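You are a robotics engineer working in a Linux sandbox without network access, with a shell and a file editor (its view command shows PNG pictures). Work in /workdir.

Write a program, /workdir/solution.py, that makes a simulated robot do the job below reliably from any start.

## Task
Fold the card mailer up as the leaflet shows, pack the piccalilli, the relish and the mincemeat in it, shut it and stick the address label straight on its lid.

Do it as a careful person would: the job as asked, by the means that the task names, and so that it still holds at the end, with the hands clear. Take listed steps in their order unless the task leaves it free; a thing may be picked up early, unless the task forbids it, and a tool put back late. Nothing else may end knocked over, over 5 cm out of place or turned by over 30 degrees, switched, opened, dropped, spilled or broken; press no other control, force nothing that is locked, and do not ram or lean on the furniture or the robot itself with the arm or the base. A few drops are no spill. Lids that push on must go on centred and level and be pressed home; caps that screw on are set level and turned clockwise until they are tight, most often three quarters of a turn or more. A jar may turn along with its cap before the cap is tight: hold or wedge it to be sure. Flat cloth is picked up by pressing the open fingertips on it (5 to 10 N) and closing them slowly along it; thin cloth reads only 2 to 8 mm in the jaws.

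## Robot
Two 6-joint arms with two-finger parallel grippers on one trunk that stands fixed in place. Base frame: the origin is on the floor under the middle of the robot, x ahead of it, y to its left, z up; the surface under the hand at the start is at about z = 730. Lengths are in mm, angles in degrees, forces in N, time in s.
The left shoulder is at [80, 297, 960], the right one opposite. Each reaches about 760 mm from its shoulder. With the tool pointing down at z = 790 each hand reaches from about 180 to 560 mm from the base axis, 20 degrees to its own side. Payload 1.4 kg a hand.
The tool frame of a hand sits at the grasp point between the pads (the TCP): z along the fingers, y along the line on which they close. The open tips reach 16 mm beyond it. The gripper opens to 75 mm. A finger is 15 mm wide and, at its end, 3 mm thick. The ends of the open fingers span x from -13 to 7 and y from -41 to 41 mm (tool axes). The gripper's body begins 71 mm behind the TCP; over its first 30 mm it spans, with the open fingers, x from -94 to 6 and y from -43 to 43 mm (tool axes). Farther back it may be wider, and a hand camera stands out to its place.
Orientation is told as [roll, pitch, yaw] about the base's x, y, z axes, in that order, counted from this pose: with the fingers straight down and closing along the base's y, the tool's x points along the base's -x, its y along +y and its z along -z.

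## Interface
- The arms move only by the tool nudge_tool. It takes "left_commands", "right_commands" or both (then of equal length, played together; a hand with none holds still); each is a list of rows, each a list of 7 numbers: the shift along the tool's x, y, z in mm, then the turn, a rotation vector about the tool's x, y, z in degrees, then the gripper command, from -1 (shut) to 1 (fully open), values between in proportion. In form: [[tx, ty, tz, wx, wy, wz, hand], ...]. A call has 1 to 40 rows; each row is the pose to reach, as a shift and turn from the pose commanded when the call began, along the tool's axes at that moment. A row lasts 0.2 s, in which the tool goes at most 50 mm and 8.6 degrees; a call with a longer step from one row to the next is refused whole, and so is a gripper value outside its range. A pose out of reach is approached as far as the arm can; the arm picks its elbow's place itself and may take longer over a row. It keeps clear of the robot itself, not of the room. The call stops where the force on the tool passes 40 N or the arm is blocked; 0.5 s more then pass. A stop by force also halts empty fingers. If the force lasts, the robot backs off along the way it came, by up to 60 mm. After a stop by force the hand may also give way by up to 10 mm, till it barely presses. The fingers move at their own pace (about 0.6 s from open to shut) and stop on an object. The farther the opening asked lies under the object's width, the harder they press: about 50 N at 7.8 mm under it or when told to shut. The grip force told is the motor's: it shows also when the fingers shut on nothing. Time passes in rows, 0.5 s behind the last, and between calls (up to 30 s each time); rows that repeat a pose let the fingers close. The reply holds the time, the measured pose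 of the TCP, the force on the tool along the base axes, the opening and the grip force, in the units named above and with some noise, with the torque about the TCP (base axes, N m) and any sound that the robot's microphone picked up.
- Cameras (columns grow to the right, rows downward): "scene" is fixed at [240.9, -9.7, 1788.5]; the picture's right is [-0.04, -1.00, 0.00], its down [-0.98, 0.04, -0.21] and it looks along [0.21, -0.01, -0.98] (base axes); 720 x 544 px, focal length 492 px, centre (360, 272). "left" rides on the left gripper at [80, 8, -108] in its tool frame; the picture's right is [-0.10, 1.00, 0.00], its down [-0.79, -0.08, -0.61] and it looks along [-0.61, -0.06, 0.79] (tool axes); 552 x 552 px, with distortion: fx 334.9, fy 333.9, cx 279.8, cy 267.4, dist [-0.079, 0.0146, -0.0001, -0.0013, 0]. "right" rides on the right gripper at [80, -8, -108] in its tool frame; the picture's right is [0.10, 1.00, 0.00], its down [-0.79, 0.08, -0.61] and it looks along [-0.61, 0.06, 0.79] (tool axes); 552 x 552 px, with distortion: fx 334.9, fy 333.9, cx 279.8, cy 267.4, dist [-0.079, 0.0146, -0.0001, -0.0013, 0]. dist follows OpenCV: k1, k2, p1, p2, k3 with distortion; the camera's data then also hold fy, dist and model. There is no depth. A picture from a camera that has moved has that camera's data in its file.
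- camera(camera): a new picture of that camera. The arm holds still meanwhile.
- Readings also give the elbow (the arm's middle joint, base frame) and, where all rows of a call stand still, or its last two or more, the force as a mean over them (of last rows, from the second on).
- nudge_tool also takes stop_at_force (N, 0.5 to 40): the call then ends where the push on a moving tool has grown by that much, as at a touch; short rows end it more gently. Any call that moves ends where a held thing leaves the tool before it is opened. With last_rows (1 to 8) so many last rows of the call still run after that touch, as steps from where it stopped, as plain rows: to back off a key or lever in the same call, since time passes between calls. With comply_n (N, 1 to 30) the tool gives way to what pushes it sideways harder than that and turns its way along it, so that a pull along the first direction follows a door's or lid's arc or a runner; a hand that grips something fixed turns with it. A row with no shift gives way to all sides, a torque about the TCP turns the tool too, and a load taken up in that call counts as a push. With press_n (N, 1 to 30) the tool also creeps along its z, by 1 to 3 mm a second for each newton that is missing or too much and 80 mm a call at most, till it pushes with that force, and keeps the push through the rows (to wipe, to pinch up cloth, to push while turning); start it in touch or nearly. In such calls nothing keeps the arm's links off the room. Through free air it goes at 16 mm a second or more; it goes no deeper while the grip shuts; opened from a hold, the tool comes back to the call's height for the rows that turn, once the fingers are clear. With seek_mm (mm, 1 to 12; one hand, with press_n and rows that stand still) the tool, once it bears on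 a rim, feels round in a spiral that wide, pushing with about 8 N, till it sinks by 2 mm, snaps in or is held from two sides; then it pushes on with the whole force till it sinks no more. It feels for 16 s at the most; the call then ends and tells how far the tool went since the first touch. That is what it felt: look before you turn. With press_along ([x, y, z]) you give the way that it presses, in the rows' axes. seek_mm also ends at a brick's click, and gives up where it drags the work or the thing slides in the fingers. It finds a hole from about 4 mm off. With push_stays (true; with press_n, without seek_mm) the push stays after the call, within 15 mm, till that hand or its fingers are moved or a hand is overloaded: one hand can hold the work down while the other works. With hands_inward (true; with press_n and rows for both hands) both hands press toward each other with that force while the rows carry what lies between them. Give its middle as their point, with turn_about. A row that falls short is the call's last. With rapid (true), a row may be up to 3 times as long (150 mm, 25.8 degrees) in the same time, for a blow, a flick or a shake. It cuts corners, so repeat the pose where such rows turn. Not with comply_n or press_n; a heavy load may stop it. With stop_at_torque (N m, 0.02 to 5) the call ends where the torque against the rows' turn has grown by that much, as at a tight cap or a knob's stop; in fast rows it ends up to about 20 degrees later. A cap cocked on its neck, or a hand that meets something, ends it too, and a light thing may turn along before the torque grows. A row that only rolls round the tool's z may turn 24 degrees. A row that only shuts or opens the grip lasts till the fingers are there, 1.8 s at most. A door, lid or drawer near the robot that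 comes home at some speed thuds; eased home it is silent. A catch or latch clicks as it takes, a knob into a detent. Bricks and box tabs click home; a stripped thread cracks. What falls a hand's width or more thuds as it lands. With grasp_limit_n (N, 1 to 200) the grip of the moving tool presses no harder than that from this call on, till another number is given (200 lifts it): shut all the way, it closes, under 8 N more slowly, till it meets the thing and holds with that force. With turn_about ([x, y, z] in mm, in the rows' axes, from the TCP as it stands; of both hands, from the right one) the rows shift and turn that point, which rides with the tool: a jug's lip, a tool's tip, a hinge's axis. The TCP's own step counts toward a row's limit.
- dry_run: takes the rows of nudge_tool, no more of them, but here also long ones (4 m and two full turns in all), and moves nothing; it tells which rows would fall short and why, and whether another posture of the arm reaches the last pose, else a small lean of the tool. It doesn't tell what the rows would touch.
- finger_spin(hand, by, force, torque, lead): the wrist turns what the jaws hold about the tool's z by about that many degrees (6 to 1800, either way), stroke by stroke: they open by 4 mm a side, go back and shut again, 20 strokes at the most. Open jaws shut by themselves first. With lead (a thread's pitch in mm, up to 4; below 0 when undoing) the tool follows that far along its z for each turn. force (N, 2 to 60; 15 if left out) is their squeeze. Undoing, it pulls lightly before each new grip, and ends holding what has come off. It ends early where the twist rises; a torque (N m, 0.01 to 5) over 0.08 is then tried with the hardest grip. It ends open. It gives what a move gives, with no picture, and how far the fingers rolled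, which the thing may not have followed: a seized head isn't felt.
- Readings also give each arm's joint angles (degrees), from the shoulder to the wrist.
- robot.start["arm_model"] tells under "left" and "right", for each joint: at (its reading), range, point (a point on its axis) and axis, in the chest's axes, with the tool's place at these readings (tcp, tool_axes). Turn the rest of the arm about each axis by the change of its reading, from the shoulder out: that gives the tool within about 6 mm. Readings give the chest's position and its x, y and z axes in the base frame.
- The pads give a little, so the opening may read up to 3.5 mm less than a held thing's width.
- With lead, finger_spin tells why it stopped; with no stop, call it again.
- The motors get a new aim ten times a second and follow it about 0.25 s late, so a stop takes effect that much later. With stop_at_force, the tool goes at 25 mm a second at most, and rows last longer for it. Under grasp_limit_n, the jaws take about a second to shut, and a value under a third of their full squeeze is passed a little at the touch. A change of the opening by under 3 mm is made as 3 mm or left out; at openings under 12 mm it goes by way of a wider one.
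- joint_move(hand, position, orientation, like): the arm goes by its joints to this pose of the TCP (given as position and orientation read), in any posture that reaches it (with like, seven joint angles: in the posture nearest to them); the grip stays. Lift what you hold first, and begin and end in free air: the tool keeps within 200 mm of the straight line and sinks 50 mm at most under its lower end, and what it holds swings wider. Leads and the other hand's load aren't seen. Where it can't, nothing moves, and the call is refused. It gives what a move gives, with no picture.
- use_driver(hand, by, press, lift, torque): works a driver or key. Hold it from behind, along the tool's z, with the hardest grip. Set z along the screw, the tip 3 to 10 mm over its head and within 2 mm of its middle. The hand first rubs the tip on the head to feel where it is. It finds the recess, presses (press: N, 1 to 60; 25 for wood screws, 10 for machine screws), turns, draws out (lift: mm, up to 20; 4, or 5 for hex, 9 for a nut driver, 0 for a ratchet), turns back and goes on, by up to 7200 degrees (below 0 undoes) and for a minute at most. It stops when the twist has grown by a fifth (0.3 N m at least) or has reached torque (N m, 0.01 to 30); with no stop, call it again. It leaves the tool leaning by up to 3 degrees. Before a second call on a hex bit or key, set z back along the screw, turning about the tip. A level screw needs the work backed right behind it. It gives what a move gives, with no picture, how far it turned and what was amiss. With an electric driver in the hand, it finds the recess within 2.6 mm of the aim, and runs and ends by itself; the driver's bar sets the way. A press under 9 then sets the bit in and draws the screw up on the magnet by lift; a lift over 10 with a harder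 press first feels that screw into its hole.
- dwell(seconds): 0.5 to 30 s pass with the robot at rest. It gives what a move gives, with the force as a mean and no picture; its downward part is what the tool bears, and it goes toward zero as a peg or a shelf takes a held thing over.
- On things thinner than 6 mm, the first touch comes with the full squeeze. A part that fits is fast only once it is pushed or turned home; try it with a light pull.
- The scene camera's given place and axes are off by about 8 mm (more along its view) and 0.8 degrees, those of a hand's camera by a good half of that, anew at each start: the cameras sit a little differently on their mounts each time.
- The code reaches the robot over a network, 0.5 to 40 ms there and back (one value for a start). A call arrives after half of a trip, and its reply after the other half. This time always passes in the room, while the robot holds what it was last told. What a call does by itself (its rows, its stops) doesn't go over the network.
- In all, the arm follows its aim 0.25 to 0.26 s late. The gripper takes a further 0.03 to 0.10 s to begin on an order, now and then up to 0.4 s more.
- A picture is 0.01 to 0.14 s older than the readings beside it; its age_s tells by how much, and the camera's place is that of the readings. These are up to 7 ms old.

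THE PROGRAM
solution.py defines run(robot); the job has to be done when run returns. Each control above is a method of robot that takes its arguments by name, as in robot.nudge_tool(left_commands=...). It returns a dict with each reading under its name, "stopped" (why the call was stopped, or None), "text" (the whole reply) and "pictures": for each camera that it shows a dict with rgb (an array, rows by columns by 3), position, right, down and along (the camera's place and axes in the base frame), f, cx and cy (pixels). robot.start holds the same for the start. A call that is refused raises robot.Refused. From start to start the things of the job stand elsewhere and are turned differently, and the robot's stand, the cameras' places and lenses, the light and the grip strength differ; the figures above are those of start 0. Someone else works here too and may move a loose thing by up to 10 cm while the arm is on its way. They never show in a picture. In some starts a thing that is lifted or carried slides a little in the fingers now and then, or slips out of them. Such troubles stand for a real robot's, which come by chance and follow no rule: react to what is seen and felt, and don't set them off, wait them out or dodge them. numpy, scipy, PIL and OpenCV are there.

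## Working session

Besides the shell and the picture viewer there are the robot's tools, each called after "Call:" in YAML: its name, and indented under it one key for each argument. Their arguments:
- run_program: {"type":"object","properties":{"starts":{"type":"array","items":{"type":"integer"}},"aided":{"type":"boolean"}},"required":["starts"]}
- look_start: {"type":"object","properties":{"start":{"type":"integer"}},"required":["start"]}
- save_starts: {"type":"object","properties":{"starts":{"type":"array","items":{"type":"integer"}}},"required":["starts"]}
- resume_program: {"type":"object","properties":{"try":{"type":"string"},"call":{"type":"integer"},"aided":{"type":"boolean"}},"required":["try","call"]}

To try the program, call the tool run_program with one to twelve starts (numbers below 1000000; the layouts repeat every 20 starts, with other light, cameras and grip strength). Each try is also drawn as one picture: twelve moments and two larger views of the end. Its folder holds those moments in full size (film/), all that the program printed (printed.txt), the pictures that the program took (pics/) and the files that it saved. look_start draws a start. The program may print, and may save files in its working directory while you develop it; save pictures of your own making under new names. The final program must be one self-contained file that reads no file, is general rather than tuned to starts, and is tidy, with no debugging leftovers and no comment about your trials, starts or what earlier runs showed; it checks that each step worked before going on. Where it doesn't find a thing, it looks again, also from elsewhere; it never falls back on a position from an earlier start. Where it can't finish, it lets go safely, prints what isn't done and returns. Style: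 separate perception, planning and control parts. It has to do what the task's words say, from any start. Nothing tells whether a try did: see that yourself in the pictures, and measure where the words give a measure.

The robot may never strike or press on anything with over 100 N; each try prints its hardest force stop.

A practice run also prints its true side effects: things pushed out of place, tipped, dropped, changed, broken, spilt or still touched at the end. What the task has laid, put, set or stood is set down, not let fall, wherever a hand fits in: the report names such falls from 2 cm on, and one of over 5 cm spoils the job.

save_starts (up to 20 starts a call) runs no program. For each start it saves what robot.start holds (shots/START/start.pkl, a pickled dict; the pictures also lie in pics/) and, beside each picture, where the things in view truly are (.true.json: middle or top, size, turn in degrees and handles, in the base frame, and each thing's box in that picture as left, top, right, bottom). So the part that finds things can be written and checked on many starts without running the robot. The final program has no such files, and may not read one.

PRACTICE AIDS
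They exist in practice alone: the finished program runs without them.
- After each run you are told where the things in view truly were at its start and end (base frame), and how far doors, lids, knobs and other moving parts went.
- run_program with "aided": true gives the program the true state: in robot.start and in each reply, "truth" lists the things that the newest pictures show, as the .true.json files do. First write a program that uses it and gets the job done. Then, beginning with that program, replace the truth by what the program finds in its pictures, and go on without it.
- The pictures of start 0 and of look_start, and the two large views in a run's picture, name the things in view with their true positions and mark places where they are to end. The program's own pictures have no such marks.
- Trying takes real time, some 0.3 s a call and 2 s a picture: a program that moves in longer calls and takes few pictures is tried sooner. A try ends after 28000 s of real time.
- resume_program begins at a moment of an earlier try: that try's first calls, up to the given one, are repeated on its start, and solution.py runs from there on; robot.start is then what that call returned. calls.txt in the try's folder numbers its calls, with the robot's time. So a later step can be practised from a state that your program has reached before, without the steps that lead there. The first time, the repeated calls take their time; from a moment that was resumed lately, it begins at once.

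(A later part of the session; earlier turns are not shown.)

```bash
cd /workdir && cat src/a_geom.py src/c_ctl.py
```

```text
import math
from collections import namedtuple
from functools import lru_cache

import numpy as np
import cv2
from scipy.optimize import least_squares
from scipy.spatial.transform import Rotation

# ======================================================================
# Geometry
# ======================================================================

X, Y, Z = np.eye(3)
HANDS = ("left", "right")
TOOL_DOWN = np.diag([-1.0, 1.0, -1.0])


def vec(*values):
    return np.array(values, float)


def unit(v):
    v = np.asarray(v, float)
    return v / np.linalg.norm(v)


def turn(axis, degrees):
    return cv2.Rodrigues(unit(axis) * np.radians(degrees))[0]


def rotvec(matrix):
    return Rotation.from_matrix(matrix).as_rotvec(degrees=True)


def from_rotvec(degrees):
    return cv2.Rodrigues(np.radians(np.asarray(degrees, float)))[0]


def pose(rotation=None, position=(0, 0, 0)):
    out = np.eye(4)
    if rotation is not None:
        out[:3, :3] = rotation
    out[:3, 3] = position
    return out


def inverse(t):
    return pose(t[:3, :3].T, -t[:3, :3].T @ t[:3, 3])


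def apply(t, points):
    return np.asarray(points, float) @ t[:3, :3].T + t[:3, 3]


def twist(values):
    """The pose with this shift (mm) and rotation vector (degrees)."""
    return pose(from_rotvec(values[3:6]), values[:3])


def untwist(t):
    return np.r_[t[:3, 3], rotvec(t[:3, :3])]


def about(point, axis, degrees):
    r = turn(axis, degrees)
    return pose(r, point - r @ point)


def blend(a, b, share):
    step = rotvec(a[:3, :3].T @ b[:3, :3])
    return pose(a[:3, :3] @ from_rotvec(step * share), a[:3, 3] + (b[:3, 3] - a[:3, 3]) * share)


def flat_pose(x, y, yaw, z=0.0):
    return pose(turn(Z, yaw), (x, y, z))


def heading(degrees):
    return vec(np.cos(np.radians(degrees)), np.sin(np.radians(degrees)), 0)


def tool_axes(spin=0.0, lean=0.0, toward=0.0):
    """Fingers down, spun about the vertical, then leant so that they point toward a heading."""
    return turn(np.cross(heading(toward), Z), lean) @ turn(Z, spin) @ TOOL_DOWN


def screws(points, axes):
    """For each axis through a point, how a pose changes as it turns about that axis."""
    out = np.zeros((len(axes), 4, 4))
    out[:, :3, :3] = np.cross(np.eye(3), axes[:, None])
    out[:, :3, 3] = np.cross(points, axes)
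    return out


class Kinematics:
    """Forward and inverse kinematics of one arm, from the robot's arm model."""

    JOINTS = [0, 1, 3, 4, 5, 6]
    RADII = vec(32, 32, 32, 32, 46, 40, 40, 40, 40)

    def __init__(self, model, chest):
        self.at = np.array(model["at"])[self.JOINTS]
        self.range = np.array(model["range"])[self.JOINTS]
        self.points = apply(chest, np.array(model["point"])[self.JOINTS])
        self.axes = np.array([unit(a) for a in np.array(model["axis"])[self.JOINTS] @ chest[:3, :3].T])
        self.screws = screws(self.points, self.axes)
        axes = Rotation.from_matrix(np.array(model["tool_axes"]).T).as_matrix()
        self.tool = chest @ pose(axes, model["tcp"])
        self.base, shoulder, elbow, wrist = self.points[:4]
        centre = self.points[5] + self.axes[5] * ((self.points[4] - self.points[5]) @ self.axes[5])
        self.centre = apply(inverse(self.tool), centre)
        self.shoulder = vec(np.linalg.norm((shoulder - self.base)[:2]), shoulder[2])
        self.links = [np.linalg.norm(b - a) for a, b in ((shoulder, elbow), (elbow, wrist), (wrist, centre))]
        self.zero = self.angles(self.tool)
        self.signs = np.sign([(self.angles(self.forward(self.at + step)) - self.zero) @ step for step in np.eye(6)])

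    def chain(self, q):
        """The tool's pose, and a point on each joint's axis and its direction."""
        angles = np.radians(q - self.at)[..., None, None]
        turns = np.eye(4) + np.sin(angles) * self.screws + (1 - np.cos(angles)) * (self.screws @ self.screws)
        for i in range(1, 6):
            turns[..., i, :, :] = turns[..., i - 1, :, :] @ turns[..., i, :, :]
        points, axes = (np.einsum("...kij,kj->...ki", turns[..., :3, :3], v) for v in (self.points, self.axes))
        return turns[..., 5, :, :] @ self.tool, points + turns[..., :3, 3], axes

    def forward(self, q):
        return self.chain(q)[0]

    def angles(self, t):
        """The arm's angles for tool poses, elbow up; beyond its reach the elbow's comes out below zero."""
        upper, fore, hand = self.links
        r = t[..., :3, :3]
        dx, dy, dz = (r @ self.centre + t[..., :3, 3] - (self.base[0], self.base[1], self.shoulder[1])).T
        swing = np.arctan2(dy, dx)
        c, s = np.cos(swing), np.sin(swing)
        side = c * r[..., 1, :].T - s * r[..., 0, :].T
        pitch = np.arctan2(c * r[..., 0, 2] + s * r[..., 1, 2], -r[..., 2, 2])
        far = np.hypot(dx, dy) - self.shoulder[0] - hand * np.sin(pitch)
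        high = dz + hand * np.cos(pitch)
        bend = (far * far + high * high - upper * upper - fore * fore) / (2 * upper * fore)
        elbow = np.arccos(np.clip(bend, -1, 1)) + np.minimum(1 - bend, 0)
        raised = np.arctan2(high, far) + np.arctan2(fore * np.sin(elbow), upper + fore * np.cos(elbow))
        return np.degrees([swing, raised, elbow, pitch - raised + elbow, np.arcsin(np.clip(side[2], -1, 1)),
                           np.arctan2(side[0], side[1])]).T

    def solve(self, t):
        return self.at + self.signs * (self.angles(t) - self.zero)

    def slack(self, q):
        """Degrees to the nearest joint limit; a nearly straight or tightly folded elbow counts as one."""
        elbow = q[..., 2]
        return np.minimum(np.minimum(q - self.range[:, 0], self.range[:, 1] - q).min(-1),
                          np.minimum(elbow - 22, 160 - elbow))

    def forearm(self, t):
        """The middles of balls (see RADII) that stand for the wrist, its motor and the forearm, for each tool pose."""
        swing, raised, elbow, wrist = np.radians(self.angles(t)).T[:4, :, None]
        slope, pitch = raised - elbow, wrist + raised - elbow
        ahead = np.cos(swing) * X + np.sin(swing) * Y
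        centre = t[:, :3, :3] @ self.centre + t[:, :3, 3]
        up, out = Z * np.cos(pitch) - ahead * np.sin(pitch), Z * np.sin(pitch) + ahead * np.cos(pitch)
        joint, along = centre + self.links[2] * up, ahead * np.cos(slope) + Z * np.sin(slope)
        return np.stack([centre, centre + 36 * out, centre + 70 * out, centre + 37 * up - 10 * out]
                        + [joint - back * along for back in (-8, 50, 100, 160, 220)], 1)

    def weight(self, q):
        """The torque of the arm's own weight on each joint (N m), roughly."""
        tool, points, axes = self.chain(q)
        masses = ((0.8, apply(tool, (-44, 0, -90)), 6), (0.4, points[4], 4),
                  (1.0, points[2:4].mean(0), 3), (1.4, points[1:3].mean(0), 2))
        torque = np.zeros(6)
        for mass, place, count in masses:
            arms = place - points[:count]
            torque[:count] += 0.00981 * mass * (axes[:count, 1] * arms[:, 0] - axes[:count, 0] * arms[:, 1])
        return torque


# ----------------------------------------------------------------------
# The mailer: its origin is the middle of its floor's upper face, x points to the lid, y to the left
# ----------------------------------------------------------------------

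THICK = 3.0
SIDES = {"left": 1, "right": -1}


def mirrored(half):
    half = np.array(half, float)
    return np.vstack([half, half[::-1] * (1, -1)])


def lift(points, z=0.0):
    return np.c_[points, np.full(len(points), z)]


def along_outline(outline, spacing, shortest=0.0):
    """Points along a closed outline, and its direction at each."""
    points, tangents = [], []
    for a, b in zip(outline, np.roll(outline, -1, 0)):
        length = np.linalg.norm(b - a)
        if length > max(shortest, 1e-6):
            count = max(1, int(length / spacing))
            share = (np.arange(count) + 0.5) / count
            points.append(a + share[:, None] * (b - a))
            tangents.append(np.tile((b - a) / length, (count, 1)))
    return np.vstack(points), np.vstack(tangents)


class Panel:
    """A piece of the blank, as it lies flat, and the crease by which it hangs on its parent."""

    def __init__(self, parent, crease, outward, outline):
        self.parent, self.outward = parent, np.asarray(outward, float)
        self.hinge = self.outward * crease - Z * THICK / 2
        self.axis = np.cross(self.outward, Z)
        self.outline = np.array(outline, float)
        low, high = self.outline.min(0), self.outline.max(0)
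        grid = np.mgrid[low[0] + 6:high[0]:13, low[1] + 6:high[1]:13].reshape(2, -1).T
        self.cloud = lift(np.vstack([along_outline(self.outline, 7.0)[0], grid[self.covers(grid)]]), -THICK / 2)

    def covers(self, points):
        a, b = self.outline, np.roll(self.outline, -1, 0)
        x, y = points[:, :1], points[:, 1:2]
        beside = (a[:, 1] > y) != (b[:, 1] > y)
        cut = a[:, 0] + (y - a[:, 1]) * (b[:, 0] - a[:, 0]) / np.where(a[:, 1] == b[:, 1], 1, b[:, 1] - a[:, 1])
        return np.sum(beside & (x < cut), 1) % 2 == 1


def cut_panels():
    ear = np.array([(52.9, 87.4), (52.9, 130), (58.3, 134.3), (86.1, 134.3), (100.5, 109.3), (102, 87.4)])
    wing = np.array([(106, 79), (108.1, 86.9), (111.4, 93.8), (117.3, 101.2), (126.4, 109.3), (137.3, 116.6),
                     (148.5, 122.9), (181.4, 122.9), (196.9, 79)])
    outer = mirrored([(90.7, 52.7), (143.8, 52.7)])[:, ::-1]
    top = mirrored([(143.8, 48.9), (150.6, 48.5)])[:, ::-1]
    inner = mirrored([(150.6, 48.5), (200.7, 45.7), (200.7, 9.5), (203.6, 9)])[:, ::-1]
    panels = {
        "base": Panel(None, 0, X, mirrored([(-51.5, 90.7), (51.5, 90.7)])),
        "front wall": Panel("base", 51.5, -X, mirrored([(-93.7, 0.1), (-95, 5), (-98.8, 8.9), (-104, 10.3),
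                                                        (-104, 87.7), (-51.5, 87.7)])),
        "back wall": Panel("base", 51.5, X, mirrored([(51.5, 87.7), (104, 87.7)])),
        "lid": Panel("back wall", 104, X, mirrored([(104, 79.5), (202, 79.5)])),
        "tuck flap": Panel("lid", 202, X, mirrored([(202, 74.7), (227.9, 74.7), (235.8, 73.2), (243.1, 68.4),
                                                    (248.1, 61.2), (249.7, 52.4)]))}
    for side, s in SIDES.items():
        panels[side + " front ear"] = Panel("front wall", 87.4, s * Y, ear * (-1, s))
        panels[side + " back ear"] = Panel("back wall", 87.4, s * Y, ear * (1, s))
        panels[side + " lid wing"] = Panel("lid", 79, s * Y, wing * (1, s))
        panels[side + " outer wall"] = Panel("base", 90.7, s * Y, outer * (1, s))
        panels[side + " wall top"] = Panel(side + " outer wall", 143.8, s * Y, top * (1, s))
        panels[side + " inner wall"] = Panel(side + " wall top", 150.6, s * Y, inner * (1, s))
    return panels


PANELS = cut_panels()


class Mailer:
    """The mailer's place and the angles of its creases."""

    def __init__(self, place, angles=None):
        self.place = place
        self.angles = {**dict.fromkeys(PANELS, 0.0), **(angles or {})}
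        self.frames = {"base": place}
        for name, panel in list(PANELS.items())[1:]:
            self.frames[name] = self.frames[panel.parent] @ about(panel.hinge, panel.axis, self.angles[name])

    def bent(self, angles):
        return Mailer(self.place, {**self.angles, **angles})

    def moved(self, place):
        return Mailer(place, self.angles)

    def point(self, name, *flat):
        return apply(self.frames[name], flat)

    def direction(self, name, flat):
        return self.frames[name][:3, :3] @ flat

    def cloud(self, without=()):
        return np.vstack([apply(self.frames[name], panel.cloud) for name, panel in PANELS.items() if name not in without])

    def on_face(self, name, *flat):
        """A point of a panel's outer face, and the direction in which a push there folds the panel."""
        return self.point(name, *flat, -THICK), self.direction(name, Z)


# ======================================================================
# Control
# ======================================================================

class Trouble(Exception):
    """A step that could not be done."""


class Arm:
    """One arm: turns wanted true poses into commands that allow for its errors and its joints' friction."""

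    FRICTION = vec(0.38, 0.87, 0.9, 0.76, 0.7, 0.55)
    STIFFNESS = np.radians([80, 80, 80, 10, 10, 10])

    def __init__(self, hand, start):
        self.hand = hand
        self.side = 1 if hand == "left" else -1
        chest = pose(np.array(start["chest axes"]).T, start["chest position"])
        self.kin = Kinematics(start["arm_model"][hand], chest)
        self.note(start)
        self.cal = Calibration(self.kin, inverse(self.read) @ View(start["pictures"][hand]).given)
        self.opening = 75.0
        self.tip = vec(0, 0, 16)
        self.bias = vec(0, -0.05, -0.22, -0.05, 0, 0)
        self.restart()

    def note(self, reply):
        h = self.hand
        axes = Rotation.from_euler("xyz", reply[h + "_orientation"], degrees=True).as_matrix() @ TOOL_DOWN
        self.read = pose(axes, reply[h + "_position"])
        self.q = self.kin.solve(self.read)
        self.width = reply[h + "_width"]
        self.force = np.array(reply[h + "_ft_force"])

    def restart(self):
        """Goes on from where the arm stands."""
        self.told, self.way, self.trim = self.read, np.zeros(6), np.zeros(6)
        self.wanted, self.push = self.pose, np.zeros(3)

    @property
    def lag(self):
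        return self.kin.solve(self.told) - self.q - self.bias

    @property
    def lead(self):
        return np.tanh(self.lag / 0.3)

    @property
    def links(self):
        effort = self.STIFFNESS * (self.lag - np.clip(self.lag, -self.FRICTION, self.FRICTION))
        return self.cal.link_angles(self.q, self.lead) - self.cal.GIVE * effort

    @property
    def pose(self):
        return self.cal.tool(self.links)

    @property
    def at(self):
        return apply(self.pose, self.tip)

    def effort(self, links, push):
        """The joints' torques with which the fingertip exerts this force."""
        tool, points, axes = self.kin.chain(links)
        tip = tool[..., :3, :3] @ self.tip + tool[..., :3, 3]
        return np.sum(axes * np.cross(tip[..., None, :] - points, push), -1) / 1000

    def straining(self, tools, push):
        """These poses, and those toward which the arm strains while it exerts a force there."""
        links = self.cal.solve(tools)
        return np.array([tools, self.cal.tool(links + self.effort(links, push) / self.STIFFNESS)])

    def command(self, tool, push):
        links = self.cal.solve(tool)
        if self.kin.slack(self.cal.motor_angles(links, 0)) < 0:
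            raise Trouble(f"the {self.hand} hand cannot reach {np.round(tool[:3, 3])}")
        self.way = np.clip(self.way + (links - self.cal.solve(self.wanted)) / 0.1, -1, 1)
        self.wanted, self.push = tool, push
        effort = self.effort(links, push)
        lag = self.FRICTION * self.way + effort / self.STIFFNESS
        motors = self.cal.motor_angles(links, np.tanh(lag / 0.3)) + self.cal.GIVE * effort
        return self.kin.forward(motors + lag + self.bias + self.trim)

    def insist(self):
        """Adds to the coming commands what the joints lack under a load."""
        limit = vec(3, 3, 3, 10, 10, 5)
        self.trim = np.clip(self.trim + self.cal.solve(self.wanted) - self.links, -limit, limit)

    @property
    def miss(self):
        """How far the fingertip is from where it should be."""
        return self.at - apply(self.wanted, self.tip)

    def correct(self):
        """Alters the next command so that each joint makes up what it lacks."""
        lack = self.cal.solve(self.wanted) - self.links
        along = (lack * self.way > 0) & (np.abs(self.way) > 0.9)
        fix = np.abs(lack) > vec(0.06, 0.06, 0.08, 0.12, 0.15, 0.3)
        self.trim = np.clip(np.where(fix, np.where(along, self.trim + lack, 0), self.trim), -0.8, 0.8)
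        self.way = np.where(fix, np.sign(lack), self.way)


def straight(start, poses, step=30.0, swing=6.0):
    out = []
    for goal in poses:
        gap = untwist(inverse(start) @ goal)
        count = int(max(np.linalg.norm(gap[:3]) / step, np.linalg.norm(gap[3:]) / swing)) + 1
        out += [blend(start, goal, (i + 1) / count) for i in range(count)]
        start = goal
    return out


def by_joints(arm, start, goal):
    a, b = arm.cal.solve(start), arm.cal.solve(goal)
    count = int(np.abs(b - a).max() / 4) + 1
    return straight(start, [arm.cal.tool(a + (b - a) * (i + 1) / count) for i in range(count)], 35.0, 7.0)


class Rig:
    """Both arms and the cameras."""

    def __init__(self, robot):
        self.robot = robot
        self.arms = {hand: Arm(hand, robot.start) for hand in HANDS}
        self.left, self.right = self.arms["left"], self.arms["right"]
        self.reply = robot.start

    def other(self, arm):
        return self.right if arm is self.left else self.left

    def note(self, reply):
        self.reply = reply
        for arm in self.arms.values():
            arm.note(reply)
        return reply

    def look(self, arm):
        self.shot = self.robot.camera(camera=arm.hand)
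        view = View(self.shot["pictures"][arm.hand])
        view.pose = arm.pose @ arm.cal.mount
        return view

    def send(self, commands, **options):
        """Runs lists of commanded poses, one for each arm, row by row together."""
        count = max(len(c) for c in commands.values())
        for first in range(0, count, 40):
            rows = {}
            for arm, poses in commands.items():
                part = [poses[min(i, len(poses) - 1)] for i in range(first, min(first + 40, count))]
                rows[arm.hand + "_commands"] = [[*map(float, untwist(inverse(arm.told) @ t)), float(arm.opening / 37.5 - 1)]
                                                for t in part]
                arm.told = part[-1]
            self.note(self.robot.nudge_tool(**rows, **options))
            if self.reply["stopped"] or "out of reach" in self.reply["text"]:
                for arm in commands:
                    arm.restart()
                return False
        return True

    def play(self, paths, pushes=None, rest=2, **options):
        """Moves arms along lists of true poses, together; pushes lists the force to exert at each."""
        before = {arm: (arm.wanted, arm.way, arm.push) for arm in paths}
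        pushes = {**{arm: np.zeros((len(path), 3)) for arm, path in paths.items()}, **(pushes or {})}
        try:
            commands = {arm: [arm.command(*aim) for aim in zip(path, pushes[arm])] for arm, path in paths.items()}
        except Trouble:
            for arm, state in before.items():
                arm.wanted, arm.way, arm.push = state
            raise
        count = max(len(c) for c in commands.values())
        even = {arm: [] for arm in commands}
        last = {arm: arm.told for arm in commands}
        for i in range(count + rest):
            goals = {arm: c[min(i, len(c) - 1)] for arm, c in commands.items()}
            split = max(len(straight(last[arm], [goals[arm]], 48.0, 8.4)) for arm in goals)
            for arm in goals:
                even[arm] += [blend(last[arm], goals[arm], (k + 1) / split) for k in range(split)]
            last = goals
        return self.send(even, **options)

    def move(self, arm, *poses, step=25.0, swing=6.0, width=None, push=(0, 0, 0), **options):
        arm.opening = arm.opening if width is None else width
        path = straight(arm.wanted, poses, step, swing)
        path += path[-1:] * (int(np.linalg.norm(arm.push - push) / 3) + 1 - len(path))
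        return self.play({arm: path}, {arm: np.linspace(arm.push, push, len(path) + 1)[1:]}, **options)

    def drive(self, arm, tools, pushes, step=12.0, swing=6.0, **options):
        """Moves the fingertip through poses, exerting a force at each."""
        path, forces = [], []
        for before, tool, old, push in zip([arm.wanted] + list(tools), tools, [arm.push] + list(pushes), pushes):
            gap = untwist(inverse(before) @ tool)
            far = np.linalg.norm(apply(tool, arm.tip) - apply(before, arm.tip))
            count = int(max(far / step, np.linalg.norm(gap[3:]) / swing, np.linalg.norm(push - old) / 3)) + 1
            ends = [t @ pose(None, arm.tip) for t in (before, tool)]
            path += [blend(*ends, (i + 1) / count) @ pose(None, -arm.tip) for i in range(count)]
            forces += list(np.linspace(old, push, count + 1)[1:])
        return self.play({arm: path}, {arm: forces}, **{"rest": 1, **options})

    def travel(self, arm, goal):
        return self.play({arm: by_joints(arm, arm.wanted, goal)})

    def settle(self, arm, within=0.8):
        """Brings a free hand closer to the pose wanted."""
        for _ in range(3):
            if np.linalg.norm(arm.pose[:3, 3] - arm.wanted[:3, 3]) < within:
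                break
            arm.correct()
            self.play({arm: [arm.wanted]})
        arm.trim = arm.trim * 0.5

    def grip(self, arm, width, rows=3, **options):
        arm.opening = width
        return self.send({arm: [arm.told] * rows}, **options)
```

```bash
cd /workdir && cat src/d_plan.py
```

```text
# ======================================================================
# Planning
# ======================================================================

BOARD_Z = 739.0
CARD_Z = BOARD_Z + 3.0


class Block:
    """A box-shaped obstacle."""

    def __init__(self, frame, xs, ys, zs):
        low, high = np.sort(np.array([xs, ys, zs], float), 1).T
        self.frame, self.half = frame @ pose(None, (low + high) / 2), (high - low) / 2

    def distance(self, points):
        d = np.abs((points - self.frame[:3, 3]) @ self.frame[:3, :3]) - self.half
        return np.sqrt(np.sum(np.maximum(d, 0) ** 2, -1)) + np.minimum(d.max(-1), 0)

    def edges(self, spacing):
        axes = [np.linspace(-h, h, int(2 * h / spacing) + 2) for h in self.half]
        grid = np.stack(np.meshgrid(*axes), -1).reshape(-1, 3)
        return apply(self.frame, grid[(np.abs(grid) == self.half).sum(1) >= 2])


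PLATFORM = Block(np.eye(4), (-200, 162), (-425, 425), (796, 856))
WRIST = vec(-44, 0, -150)
FINGER_SECTIONS = np.array([(16, -8, 7, 3.2), (4, -11, 7, 4), (-8, -16, 7, 6.5), (-20, -22, 7, 10), (-32, -32, 6, 14),
                            (-44, -48, 5, 19), (-56, -72, 4, 25), (-70, -86, 2, 28)], float)


BODY = np.array([[(-94, -43, -101), (6, 43, -71)], [(-74, -30, -196), (-14, 30, -101)],
                 [(64, -22, -126), (94, 22, -96)], [(0, -9, -122), (70, 9, -108)]], np.float32)


def hand_blocks(tool, width):
    blocks = [Block(tool, (-94, 6), (-43, 43), (-101, -71)), Block(tool, (-74, -14), (-30, 30), (-196, -101)),
              Block(tool, (64, 94), (-22, 22), (-126, -96)), Block(tool, (0, 70), (-9, 9), (-122, -108))]
    for side in (-1, 1):
        for (z0, *_), (z1, x0, x1, thick) in zip(FINGER_SECTIONS[[0, 2, 4]], FINGER_SECTIONS[[1, 3, 6]]):
            blocks.append(Block(tool, (x0, x1), (side * width / 2, side * (width / 2 + thick)), (z0, z1 - 12)))
    return blocks


def finger_points(width):
    return np.array([(x, side * (width / 2 + y), z) for z, x0, x1, thick in FINGER_SECTIONS
                     for x in (x0, x1) for y in (0, thick) for side in (-1, 1)])


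BODY_POINTS = np.vstack([block.edges(24) for block in hand_blocks(np.eye(4), 0)[:4]])


@lru_cache(None)
def hand_points(width):
    return np.vstack([finger_points(width), BODY_POINTS])


def platform_gap(tool, width=75.0):
    """How far the hand stays from the platform that carries the arms."""
    return PLATFORM.distance(apply(tool, hand_points(width))).min()


def box_distance(points, low, high):
    total = 0
    for p, a, b in zip(points, low, high):
        total = total + np.square(np.maximum(np.maximum(a - p, p - b), 0))
    return np.sqrt(total)


def room_wanted(z):
    """The clearance that a part of the hand should keep: none at the fingertips."""
    return np.clip(0.14 * (6 - z), 0, 12)


def hand_gaps(tools, width, cloud):
    """For each tool pose, by how much the fingers, and the hand's body, clear these points."""
    turns, places = tools[:, :3, :3].astype(np.float32), tools[:, :3, 3].astype(np.float32)
    near = cloud[np.linalg.norm(cloud - places.mean(0), axis=1) < 235 + np.ptp(places, axis=0).max()]
    if not len(near):
        return np.full((2, len(tools)), 99.0)
    x, y, z = np.moveaxis((near.astype(np.float32) - places[:, None]) @ turns, -1, 0)
    y = np.abs(y)
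    depth, low_x, _, thick = FINGER_SECTIONS[::-1].T
    outside = np.stack([np.maximum(np.interp(z, depth, low_x) - x, x - 7) * 0.9,
                        np.maximum(width / 2 - y, y - width / 2 - np.interp(z, depth, thick)),
                        np.maximum(z - 16, -71 - z)])
    gap = np.linalg.norm(np.maximum(outside, 0), axis=0) + np.minimum(outside.max(0), 0)
    return (gap - room_wanted(z)).min(1), np.min([box_distance((x, y, z), *ends).min(1) for ends in BODY], 0)


def ball_gaps(balls, points, radii=0.0):
    """For each set of an arm's balls, by how much it clears these points or balls."""
    squares = (np.sum(balls ** 2, -1)[..., None] + np.sum(points ** 2, -1)[..., None, :]
               - 2 * balls @ np.swapaxes(points, -1, -2))
    apart = np.sqrt(np.abs(squares))
    return (apart - Kinematics.RADII[:, None] - radii).min((1, 2))


def spread(tools, width):
    return hand_points(width) @ tools[:, :3, :3].transpose(0, 2, 1) + tools[:, None, :3, 3]


def arms_margin(arm, tools, width, other):
    """For each tool pose, by how much the arm clears the other arm."""
    balls, points, found = arm.kin.forearm(tools), spread(tools, width), []
    for theirs, hand in zip(other.arm.kin.forearm(other.tools), spread(other.tools, other.width)):
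        tips, body = hand_gaps(tools, width, hand)
        found += [tips - 6, body - 15, ball_gaps(balls, hand) - 21, ball_gaps(theirs[None], points) - 21,
                  ball_gaps(balls, theirs, Kinematics.RADII) - 22]
    return np.min(found, 0)


def margins(arm, tools, width, cloud, other=None):
    """For each tool pose, by how much the fingers, and the rest of the arm, clear all things."""
    depths, points, balls = hand_points(width)[:, 2], spread(tools, width), arm.kin.forearm(tools)
    above = points[..., 2] - BOARD_Z - room_wanted(depths)
    fingers, body = hand_gaps(tools, width, cloud)
    rest = [body - 12, above[:, depths <= -60].min(1), PLATFORM.distance(points).min(1) - 8,
            (PLATFORM.distance(balls) - Kinematics.RADII).min(1) - 14, ball_gaps(balls, cloud[::5]) - 16]
    if other is not None:
        rest.append(arms_margin(arm, tools, width, other))
    return np.minimum(fingers, above[:, depths > -60].min(1)), np.min(rest, 0)


def nearness(margin):
    return np.where(margin < -8, np.inf, 0.1 * np.maximum(10 - margin, 0) ** 2)


def strain(arm, tools, width, cloud, push=0 * Z):
    """What speaks against each tool pose: nearness to things and to the joints' limits."""
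    slack = arm.kin.slack(arm.cal.solve(tools))
    cost = np.where(slack < 4, np.inf, 0.05 * np.maximum(20 - slack, 0) ** 2)
    able = np.flatnonzero(np.isfinite(cost))
    for part in np.array_split(able, len(able) // 100 + 1) if len(able) else ():
        fingers, rest = margins(arm, tools[part], width, cloud)
        rest = np.minimum(rest, PLATFORM.distance(spread(arm.straining(tools[part], push)[1], width)).min(1) - 12)
        cost[part] += 1.5 * np.maximum(-fingers, 0) ** 2 + nearness(rest)
    return cost


def shifted(tool, by):
    return pose(None, by) @ tool


def postures(spins, leans, headings):
    """All these ways of holding the hand."""
    return np.array([tool_axes(spin, lean, toward) for spin in spins for lean in leans
                     for toward in (headings if lean else headings[:1])])


def lean_of(turns):
    return np.degrees(np.arccos(np.clip(-turns[..., 2, 2], -1, 1)))


def fingertip(width, finger, depth=0.0):
    """The middle of one finger (1 or -1), or of both together (0), so far back from its end, in the tool's frame."""
    return vec(0, finger * (width / 2 + 1.6), 16 - depth)


Stance = namedtuple("Stance", "arm tools width")
Touch = namedtuple("Touch", "point into mailer push width finger depth liking", defaults=(0 * Z, 0.0, 0, 0.0, None))


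def touching(turns, touch):
    """The tool poses, with these axes, in which the finger bears on a point, pushing along a direction."""
    into = np.asarray(touch.into, float)
    reach = np.abs(into @ turns) @ vec(7.5, 1.6 if touch.finger else 3.2 + touch.width / 2, 0)
    tools = np.tile(np.eye(4), (len(turns), 1, 1))
    tools[:, :3, :3] = turns
    tools[:, :3, 3] = touch.point - reach[:, None] * into - turns @ fingertip(touch.width, touch.finger, touch.depth)
    return tools


class Stroke:
    """The ways in which a hand can go through a row of touches, turning by so much at most from one to the next."""

    def __init__(self, arm, touches, turns, things, upright=0.002, turning=35):
        self.arm, self.touches, self.turning = arm, touches, turning
        self.options = []
        for touch in touches:
            cost = upright * lean_of(turns) ** 2 + (touch.liking(turns) if touch.liking else 0)
            tools, cost = touching(turns, touch)[np.isfinite(cost)], cost[np.isfinite(cost)]
            cost = cost + strain(arm, tools, touch.width, np.vstack([touch.mailer.cloud(), things]), touch.push)
            best = np.argsort(cost)[:min(160, np.isfinite(cost).sum())]
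            if not len(best):
                raise Trouble(f"the {arm.hand} hand has no room at {np.round(touch.point)}")
            self.options.append((tools[best], cost[best]))

    def best(self, other=None):
        """The best tool pose for each touch, beside the other arm, and their cost."""
        total, came_from, before = None, [], None
        for touch, (tools, cost) in zip(self.touches, self.options):
            if other is not None:
                cost = cost + nearness(np.minimum(*(arms_margin(self.arm, poses, touch.width, other)
                                                    for poses in self.arm.straining(tools, touch.push))))
            if before is not None:
                trace = np.einsum("aij,bij->ab", before[:, :3, :3], tools[:, :3, :3])
                between = np.degrees(np.arccos(np.clip((trace - 1) / 2, -1, 1)))
                ways = total[:, None] + np.where(between <= self.turning, 0.004 * between ** 2, np.inf)
                came_from.append(ways.argmin(0))
                cost = cost + ways.min(0)
            total, before = cost, tools
        chosen = [int(total.argmin())]
        for step in came_from[::-1]:
            chosen.append(step[chosen[-1]])
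        return [tools[i] for (tools, _), i in zip(self.options, chosen[::-1])], total.min() / math.sqrt(len(chosen))


def spots_on(mailer, name, xs, ys):
    """Places on a panel at which to hold it down, each with a price that grows away from the mailer's middle."""
    return [(mailer.point(name, x, y, 0), 0.003 * (x * x + (abs(y) - min(np.abs(ys))) ** 2)) for x in xs for y in ys]


def holding_poses(arm, spots, force, mailers, things, count=14):
    """Good and unlike poses for pressing on one of the spots while the mailer takes these shapes, with their costs."""
    tools = np.concatenate([touching(HOLDING, Touch(spot, -Z, None)) for spot, _ in spots])
    cost = 0.012 * lean_of(tools[:, :3, :3]) ** 2 + np.repeat([price for _, price in spots], len(HOLDING))
    cloud = np.vstack([mailer.cloud() for mailer in mailers] + [things])
    cloud = cloud[np.unique(np.round(cloud / 9), axis=0, return_index=True)[1]]
    cost += strain(arm, tools, 0.0, cloud[cloud[:, 2] > CARD_Z + 1], -force * Z)
    wrists, found = tools[:, :3, :3] @ WRIST + tools[:, :3, 3], []
    while len(found) < count and cost.min() < 150:
        best = (cost - 0.03 * len(found) * arm.side * wrists[:, 1]).argmin()
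        found.append((tools[best], cost[best]))
        cost[(np.linalg.norm(wrists - wrists[best], axis=1) < 35) & (tools[:, :3, 0] @ tools[best, :3, 0] > 0.6)] = np.inf
    return found


def plan_route(arm, goal, width, cloud, other):
    """Poses that lead through free air to the goal: the shortest of a number of ways round."""
    start = arm.wanted
    ends = margins(arm, np.array([start, goal]), width, cloud, other)
    least = [min(wanted, end.min() - 1) for wanted, end in zip((6, 2), ends)]
    rng = np.random.default_rng(0)
    routes = [[goal]]
    for _ in range(150):
        rise = vec(rng.uniform(-90, 10), arm.side * rng.uniform(-20, 130), rng.uniform(20, 200)) * rng.uniform(0.25, 1)
        aside = pose(None, rise)
        routes.append([aside @ start, aside @ goal, goal] if rng.random() < 0.6 else
                      [aside @ blend(start, goal, rng.uniform(0, 1)), goal])
    routes += [[pose(None, up * Z) @ start, park_pose(arm), pose(None, down * Z) @ goal, goal]
               for up in (10, 60, 120) for down in (10, 60, 120)]
    angles = [arm.cal.solve(np.array([start] + route)) for route in routes]
    for q in sorted(angles, key=lambda q: np.abs(np.diff(q, axis=0) * (2, 2, 1.5, 1, 1, 0.7)).max(1).sum()):
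        if arm.kin.slack(q[1:]).min() < 3:
            continue
        steps = np.vstack([np.linspace(a, b, int(np.abs((b - a) * (2, 2, 1.5, 1, 1, 0.7)).max() / 5) + 2)[1:]
                           for a, b in zip(q, q[1:])])
        path = np.array([arm.cal.tool(step) for step in steps])
        if all(found.min() >= wanted for found, wanted in zip(margins(arm, path, width, cloud, other), least)):
            return list(path[:-1]) + [goal]
    raise Trouble(f"the {arm.hand} hand finds no free way to {np.round(goal[:3, 3])}")


def bearing(arm, point):
    return math.degrees(math.atan2(point[1] - arm.kin.base[1], point[0] - arm.kin.base[0]))


def park_pose(arm):
    return pose(tool_axes(arm.side * 45, 10, arm.side * 45), (270, arm.side * 510, 950))


def survey_poses(arm, blank):
    """Varied poses from which the hand's camera sees the blank."""
    rng = np.random.default_rng(0)
    poses = []
    for _ in range(4000):
        aim = apply(blank, np.r_[rng.uniform(-10, 70), rng.uniform(-50, 50), 0])
        way = bearing(arm, aim)
        axes = tool_axes(way + rng.uniform(-105, 105), rng.uniform(0, 50), way + rng.uniform(-110, 110))
        sight = axes @ unit((-0.38, 0, 0.92))
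        tool = pose(axes, aim - sight * rng.uniform(190, 300) - axes @ vec(80, 0, -108))
        if (sight[2] < -0.65 and arm.kin.slack(arm.cal.solve(tool)) > 5 and platform_gap(tool) > 25
                and apply(tool, hand_points(75))[:, 2].min() > BOARD_Z + 65):
            poses.append(tool)
    angles = np.array([arm.cal.solve(t) for t in poses]) / (15, 20, 25, 30, 25, 50)
    chosen = [int(np.linalg.norm(angles - np.median(angles, 0), axis=1).argmin())]
    while len(chosen) < min(14, len(poses)):
        chosen.append(int(np.linalg.norm(angles[:, None] - angles[chosen], axis=2).min(1).argmax()))
    order = [chosen.pop(0)]
    while chosen:
        order.append(chosen.pop(int(np.linalg.norm(angles[chosen] - angles[order[-1]], axis=1).argmin())))
    return [poses[i] for i in order]


ANY_WAY = postures(range(-180, 180, 20), (0, 15, 30, 45, 58), range(0, 360, 20))
HOLDING = postures(range(-180, 180, 30), (0, 10, 20, 30, 40), range(0, 360, 30))


def springs_back_to(angle):
    """Where a crease comes to rest after it was folded so far."""
    return max(0.6 * (angle - 10), 0.0)


CREASE_MOMENT = {"front wall": 260.0, "back wall": 260.0, "lid": 230.0, "tuck flap": 210.0, "ear": 70.0, "wing": 125.0,
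                 "outer wall": 150.0, "wall top": 140.0}


def face_touch(mailer, name, flat, force=0.0, gap=0.0, **finger):
    """A touch on a panel's outer face, or so far short of it."""
    point, into = mailer.on_face(name, *flat)
    return Touch(point - gap * into, into, mailer, force * into, **finger)


def gripping(normal, along, leans, tilts=(0,)):
    """Ways of holding the hand that close along a face's normal: leant within the face, and tilted out of it."""
    return np.array([turn(np.cross(normal, along), tilt) @ np.c_[np.cross(y, z), y, z]
                     for z in (turn(normal, lean) @ along for lean in leans) for y in (normal, -normal) for tilt in tilts])


def pad_toward(finger, direction, within):
    """A liking for postures in which this finger's pad faces a direction."""
    def cost(turns):
        off = np.degrees(np.arccos(np.clip(-finger * turns[:, :, 1] @ direction, -1, 1)))
        return np.where(off <= within, 0.002 * off ** 2, np.inf)
    return cost


def front_wall_stroke(mailer, y, finger, top):
    """An open finger's pad takes the raised edge of the front wall and carries it over."""
    rest, ahead = mailer.angles["front wall"], mailer.direction("base", X)
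    hand = dict(width=70.0, finger=finger, liking=pad_toward(finger, ahead, 30))
    touches = []
    for angle in [rest, rest, *np.linspace(rest, 75, 6)[1:], *np.linspace(75, top, 5)[1:]]:
        bent = mailer.bent({"front wall": angle})
        moment = CREASE_MOMENT["front wall"] * min((angle - rest) / 18, 1)
        if angle > 85:
            touches.append(face_touch(bent, "front wall", (-88, y), moment / 36.5, **hand))
            continue
        edge, normal = bent.on_face("front wall", -104, y)
        push = normal * moment / 52.5
        lacking = max(np.interp(angle, (rest, 30, 60), (3.5, 8, 3)) - push @ ahead, 0)
        push = push + bent.direction("front wall", X) * lacking / np.cos(np.radians(angle))
        depth = min(edge[2] - BOARD_Z - 1.5, np.interp(angle, (40, 75), (9, 15)))
        touches.append(Touch(edge, ahead, bent, push, depth=depth, **hand))
    return [touches[0]._replace(point=touches[0].point - 13 * ahead, push=-2.5 * Z)] + touches[1:]


def tipped(mailer, angle):
    """The mailer tipped up about the foot of its front wall."""
    return mailer.moved(mailer.place @ about(vec(-51.5, 0, -THICK), -Y, angle))


def lid_touch(mailer, finger, depth, force=2.0, short=(0, 0)):
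    """An open finger's pad under the right edge of the lid, where the tuck flap begins."""
    point, normal = mailer.on_face("tuck flap", 214, -74.7 - short[0])
    facing, across = pad_toward(finger, normal, 50), mailer.direction("base", Y)
    return Touch(point - short[1] * normal, normal, mailer, force * normal, 60.0, finger, depth,
                 lambda turns: np.where(turns[:, :, 2] @ across > 0.58, facing(turns), np.inf))


def back_wall_stroke(mailer, finger, angles):
    return [lid_touch(mailer.bent({"back wall": angle, "lid": min(angle / 2.5, 9)}), finger, min(10 + angle / 3, 28))
            for angle in angles]


def ear_stroke(mailer, side, end, top):
    """A fingertip goes behind an ear and swings it in."""
    name, s = f"{side} {end} ear", SIDES[side]
    spot = ((69 if end == "back" else -69), s * 120)
    rest = mailer.angles[name]
    touches = [face_touch(mailer, name, spot, gap=8)]
    for angle in np.linspace(rest, top, int((top - rest) / 26) + 2):
        force = CREASE_MOMENT["ear"] / 32.6 * (angle > rest)
        touches.append(face_touch(mailer.bent({name: angle}), name, spot, force))
    return touches


def rolled(mailer, side, outer, roll):
    return mailer.bent({side + " outer wall": outer, side + " wall top": roll / 2, side + " inner wall": roll / 2})


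def flap_end_touch(mailer, side, x, angle, along, up, depth, short=0.0, **hand):
    """A finger that bears inward on the end of a side flap."""
    bent, inward = rolled(mailer, side, angle, min(angle / 2, 8)), mailer.direction("base", -SIDES[side] * Y)
    edge, _ = bent.on_face(side + " inner wall", x, SIDES[side] * 200.7)
    return Touch(edge - short * inward, inward, bent, along * inward + up * Z, 40.0, depth=depth, **hand)


def side_flap_stroke(mailer, side, x):
    """The outer finger's pad takes the end of a flat side flap and raises it."""
    facing = pad_toward(SIDES[side], mailer.direction("base", -SIDES[side] * Y), 12)

    def upright(turns):
        return facing(turns) + 0.05 * lean_of(turns) ** 2

    steps = ((0, 0, -2.5, 0, 11), (0, 7, -1, 0), (6, 7, 0.5, 1), (14, 6, 0.5, 2), (26, 4, 0, 3), (40, 3, 0, 6),
             (56, 2, 0, 12), (73, 1.5, 0, 16), (89, 1.5, 0, 16))
    return [flap_end_touch(mailer, side, x, *step, finger=SIDES[side], liking=upright if step[0] < 20 else facing)
            for step in steps]


def inner_wall_stroke(mailer, side, x):
    """The inner finger's back pushes the flap up, over and down, till the hand stands astride the side wall."""
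    s, rest = SIDES[side], mailer.angles[side + " outer wall"]
    hand = dict(finger=-s, liking=pad_toward(-s, mailer.direction("base", s * Y), 8))
    touches = [flap_end_touch(mailer, side, x, *step, **hand)
               for step in ((rest, 0, 0, 16, 20), (rest, 0, 0, 16, 2), (70, 1, 0, 22, 3), (90, 1.5, 0, 28, 4))]
    touches += [face_touch(rolled(mailer, side, 90, roll), side + " inner wall", (x, s * 182), force, width=40.0, **hand)
                for roll, force in ((36, 3.5), (64, 4), (92, 4))]
    for z in (40, 24):
        bent = rolled(mailer, side, 90, 90 + math.degrees(math.atan2(59 - z, 31)))
        touches.append(Touch(mailer.point("base", x, s * 54.5, z), 0 * Z, bent, -4 * Z, 40.0, **hand))
    return touches
```

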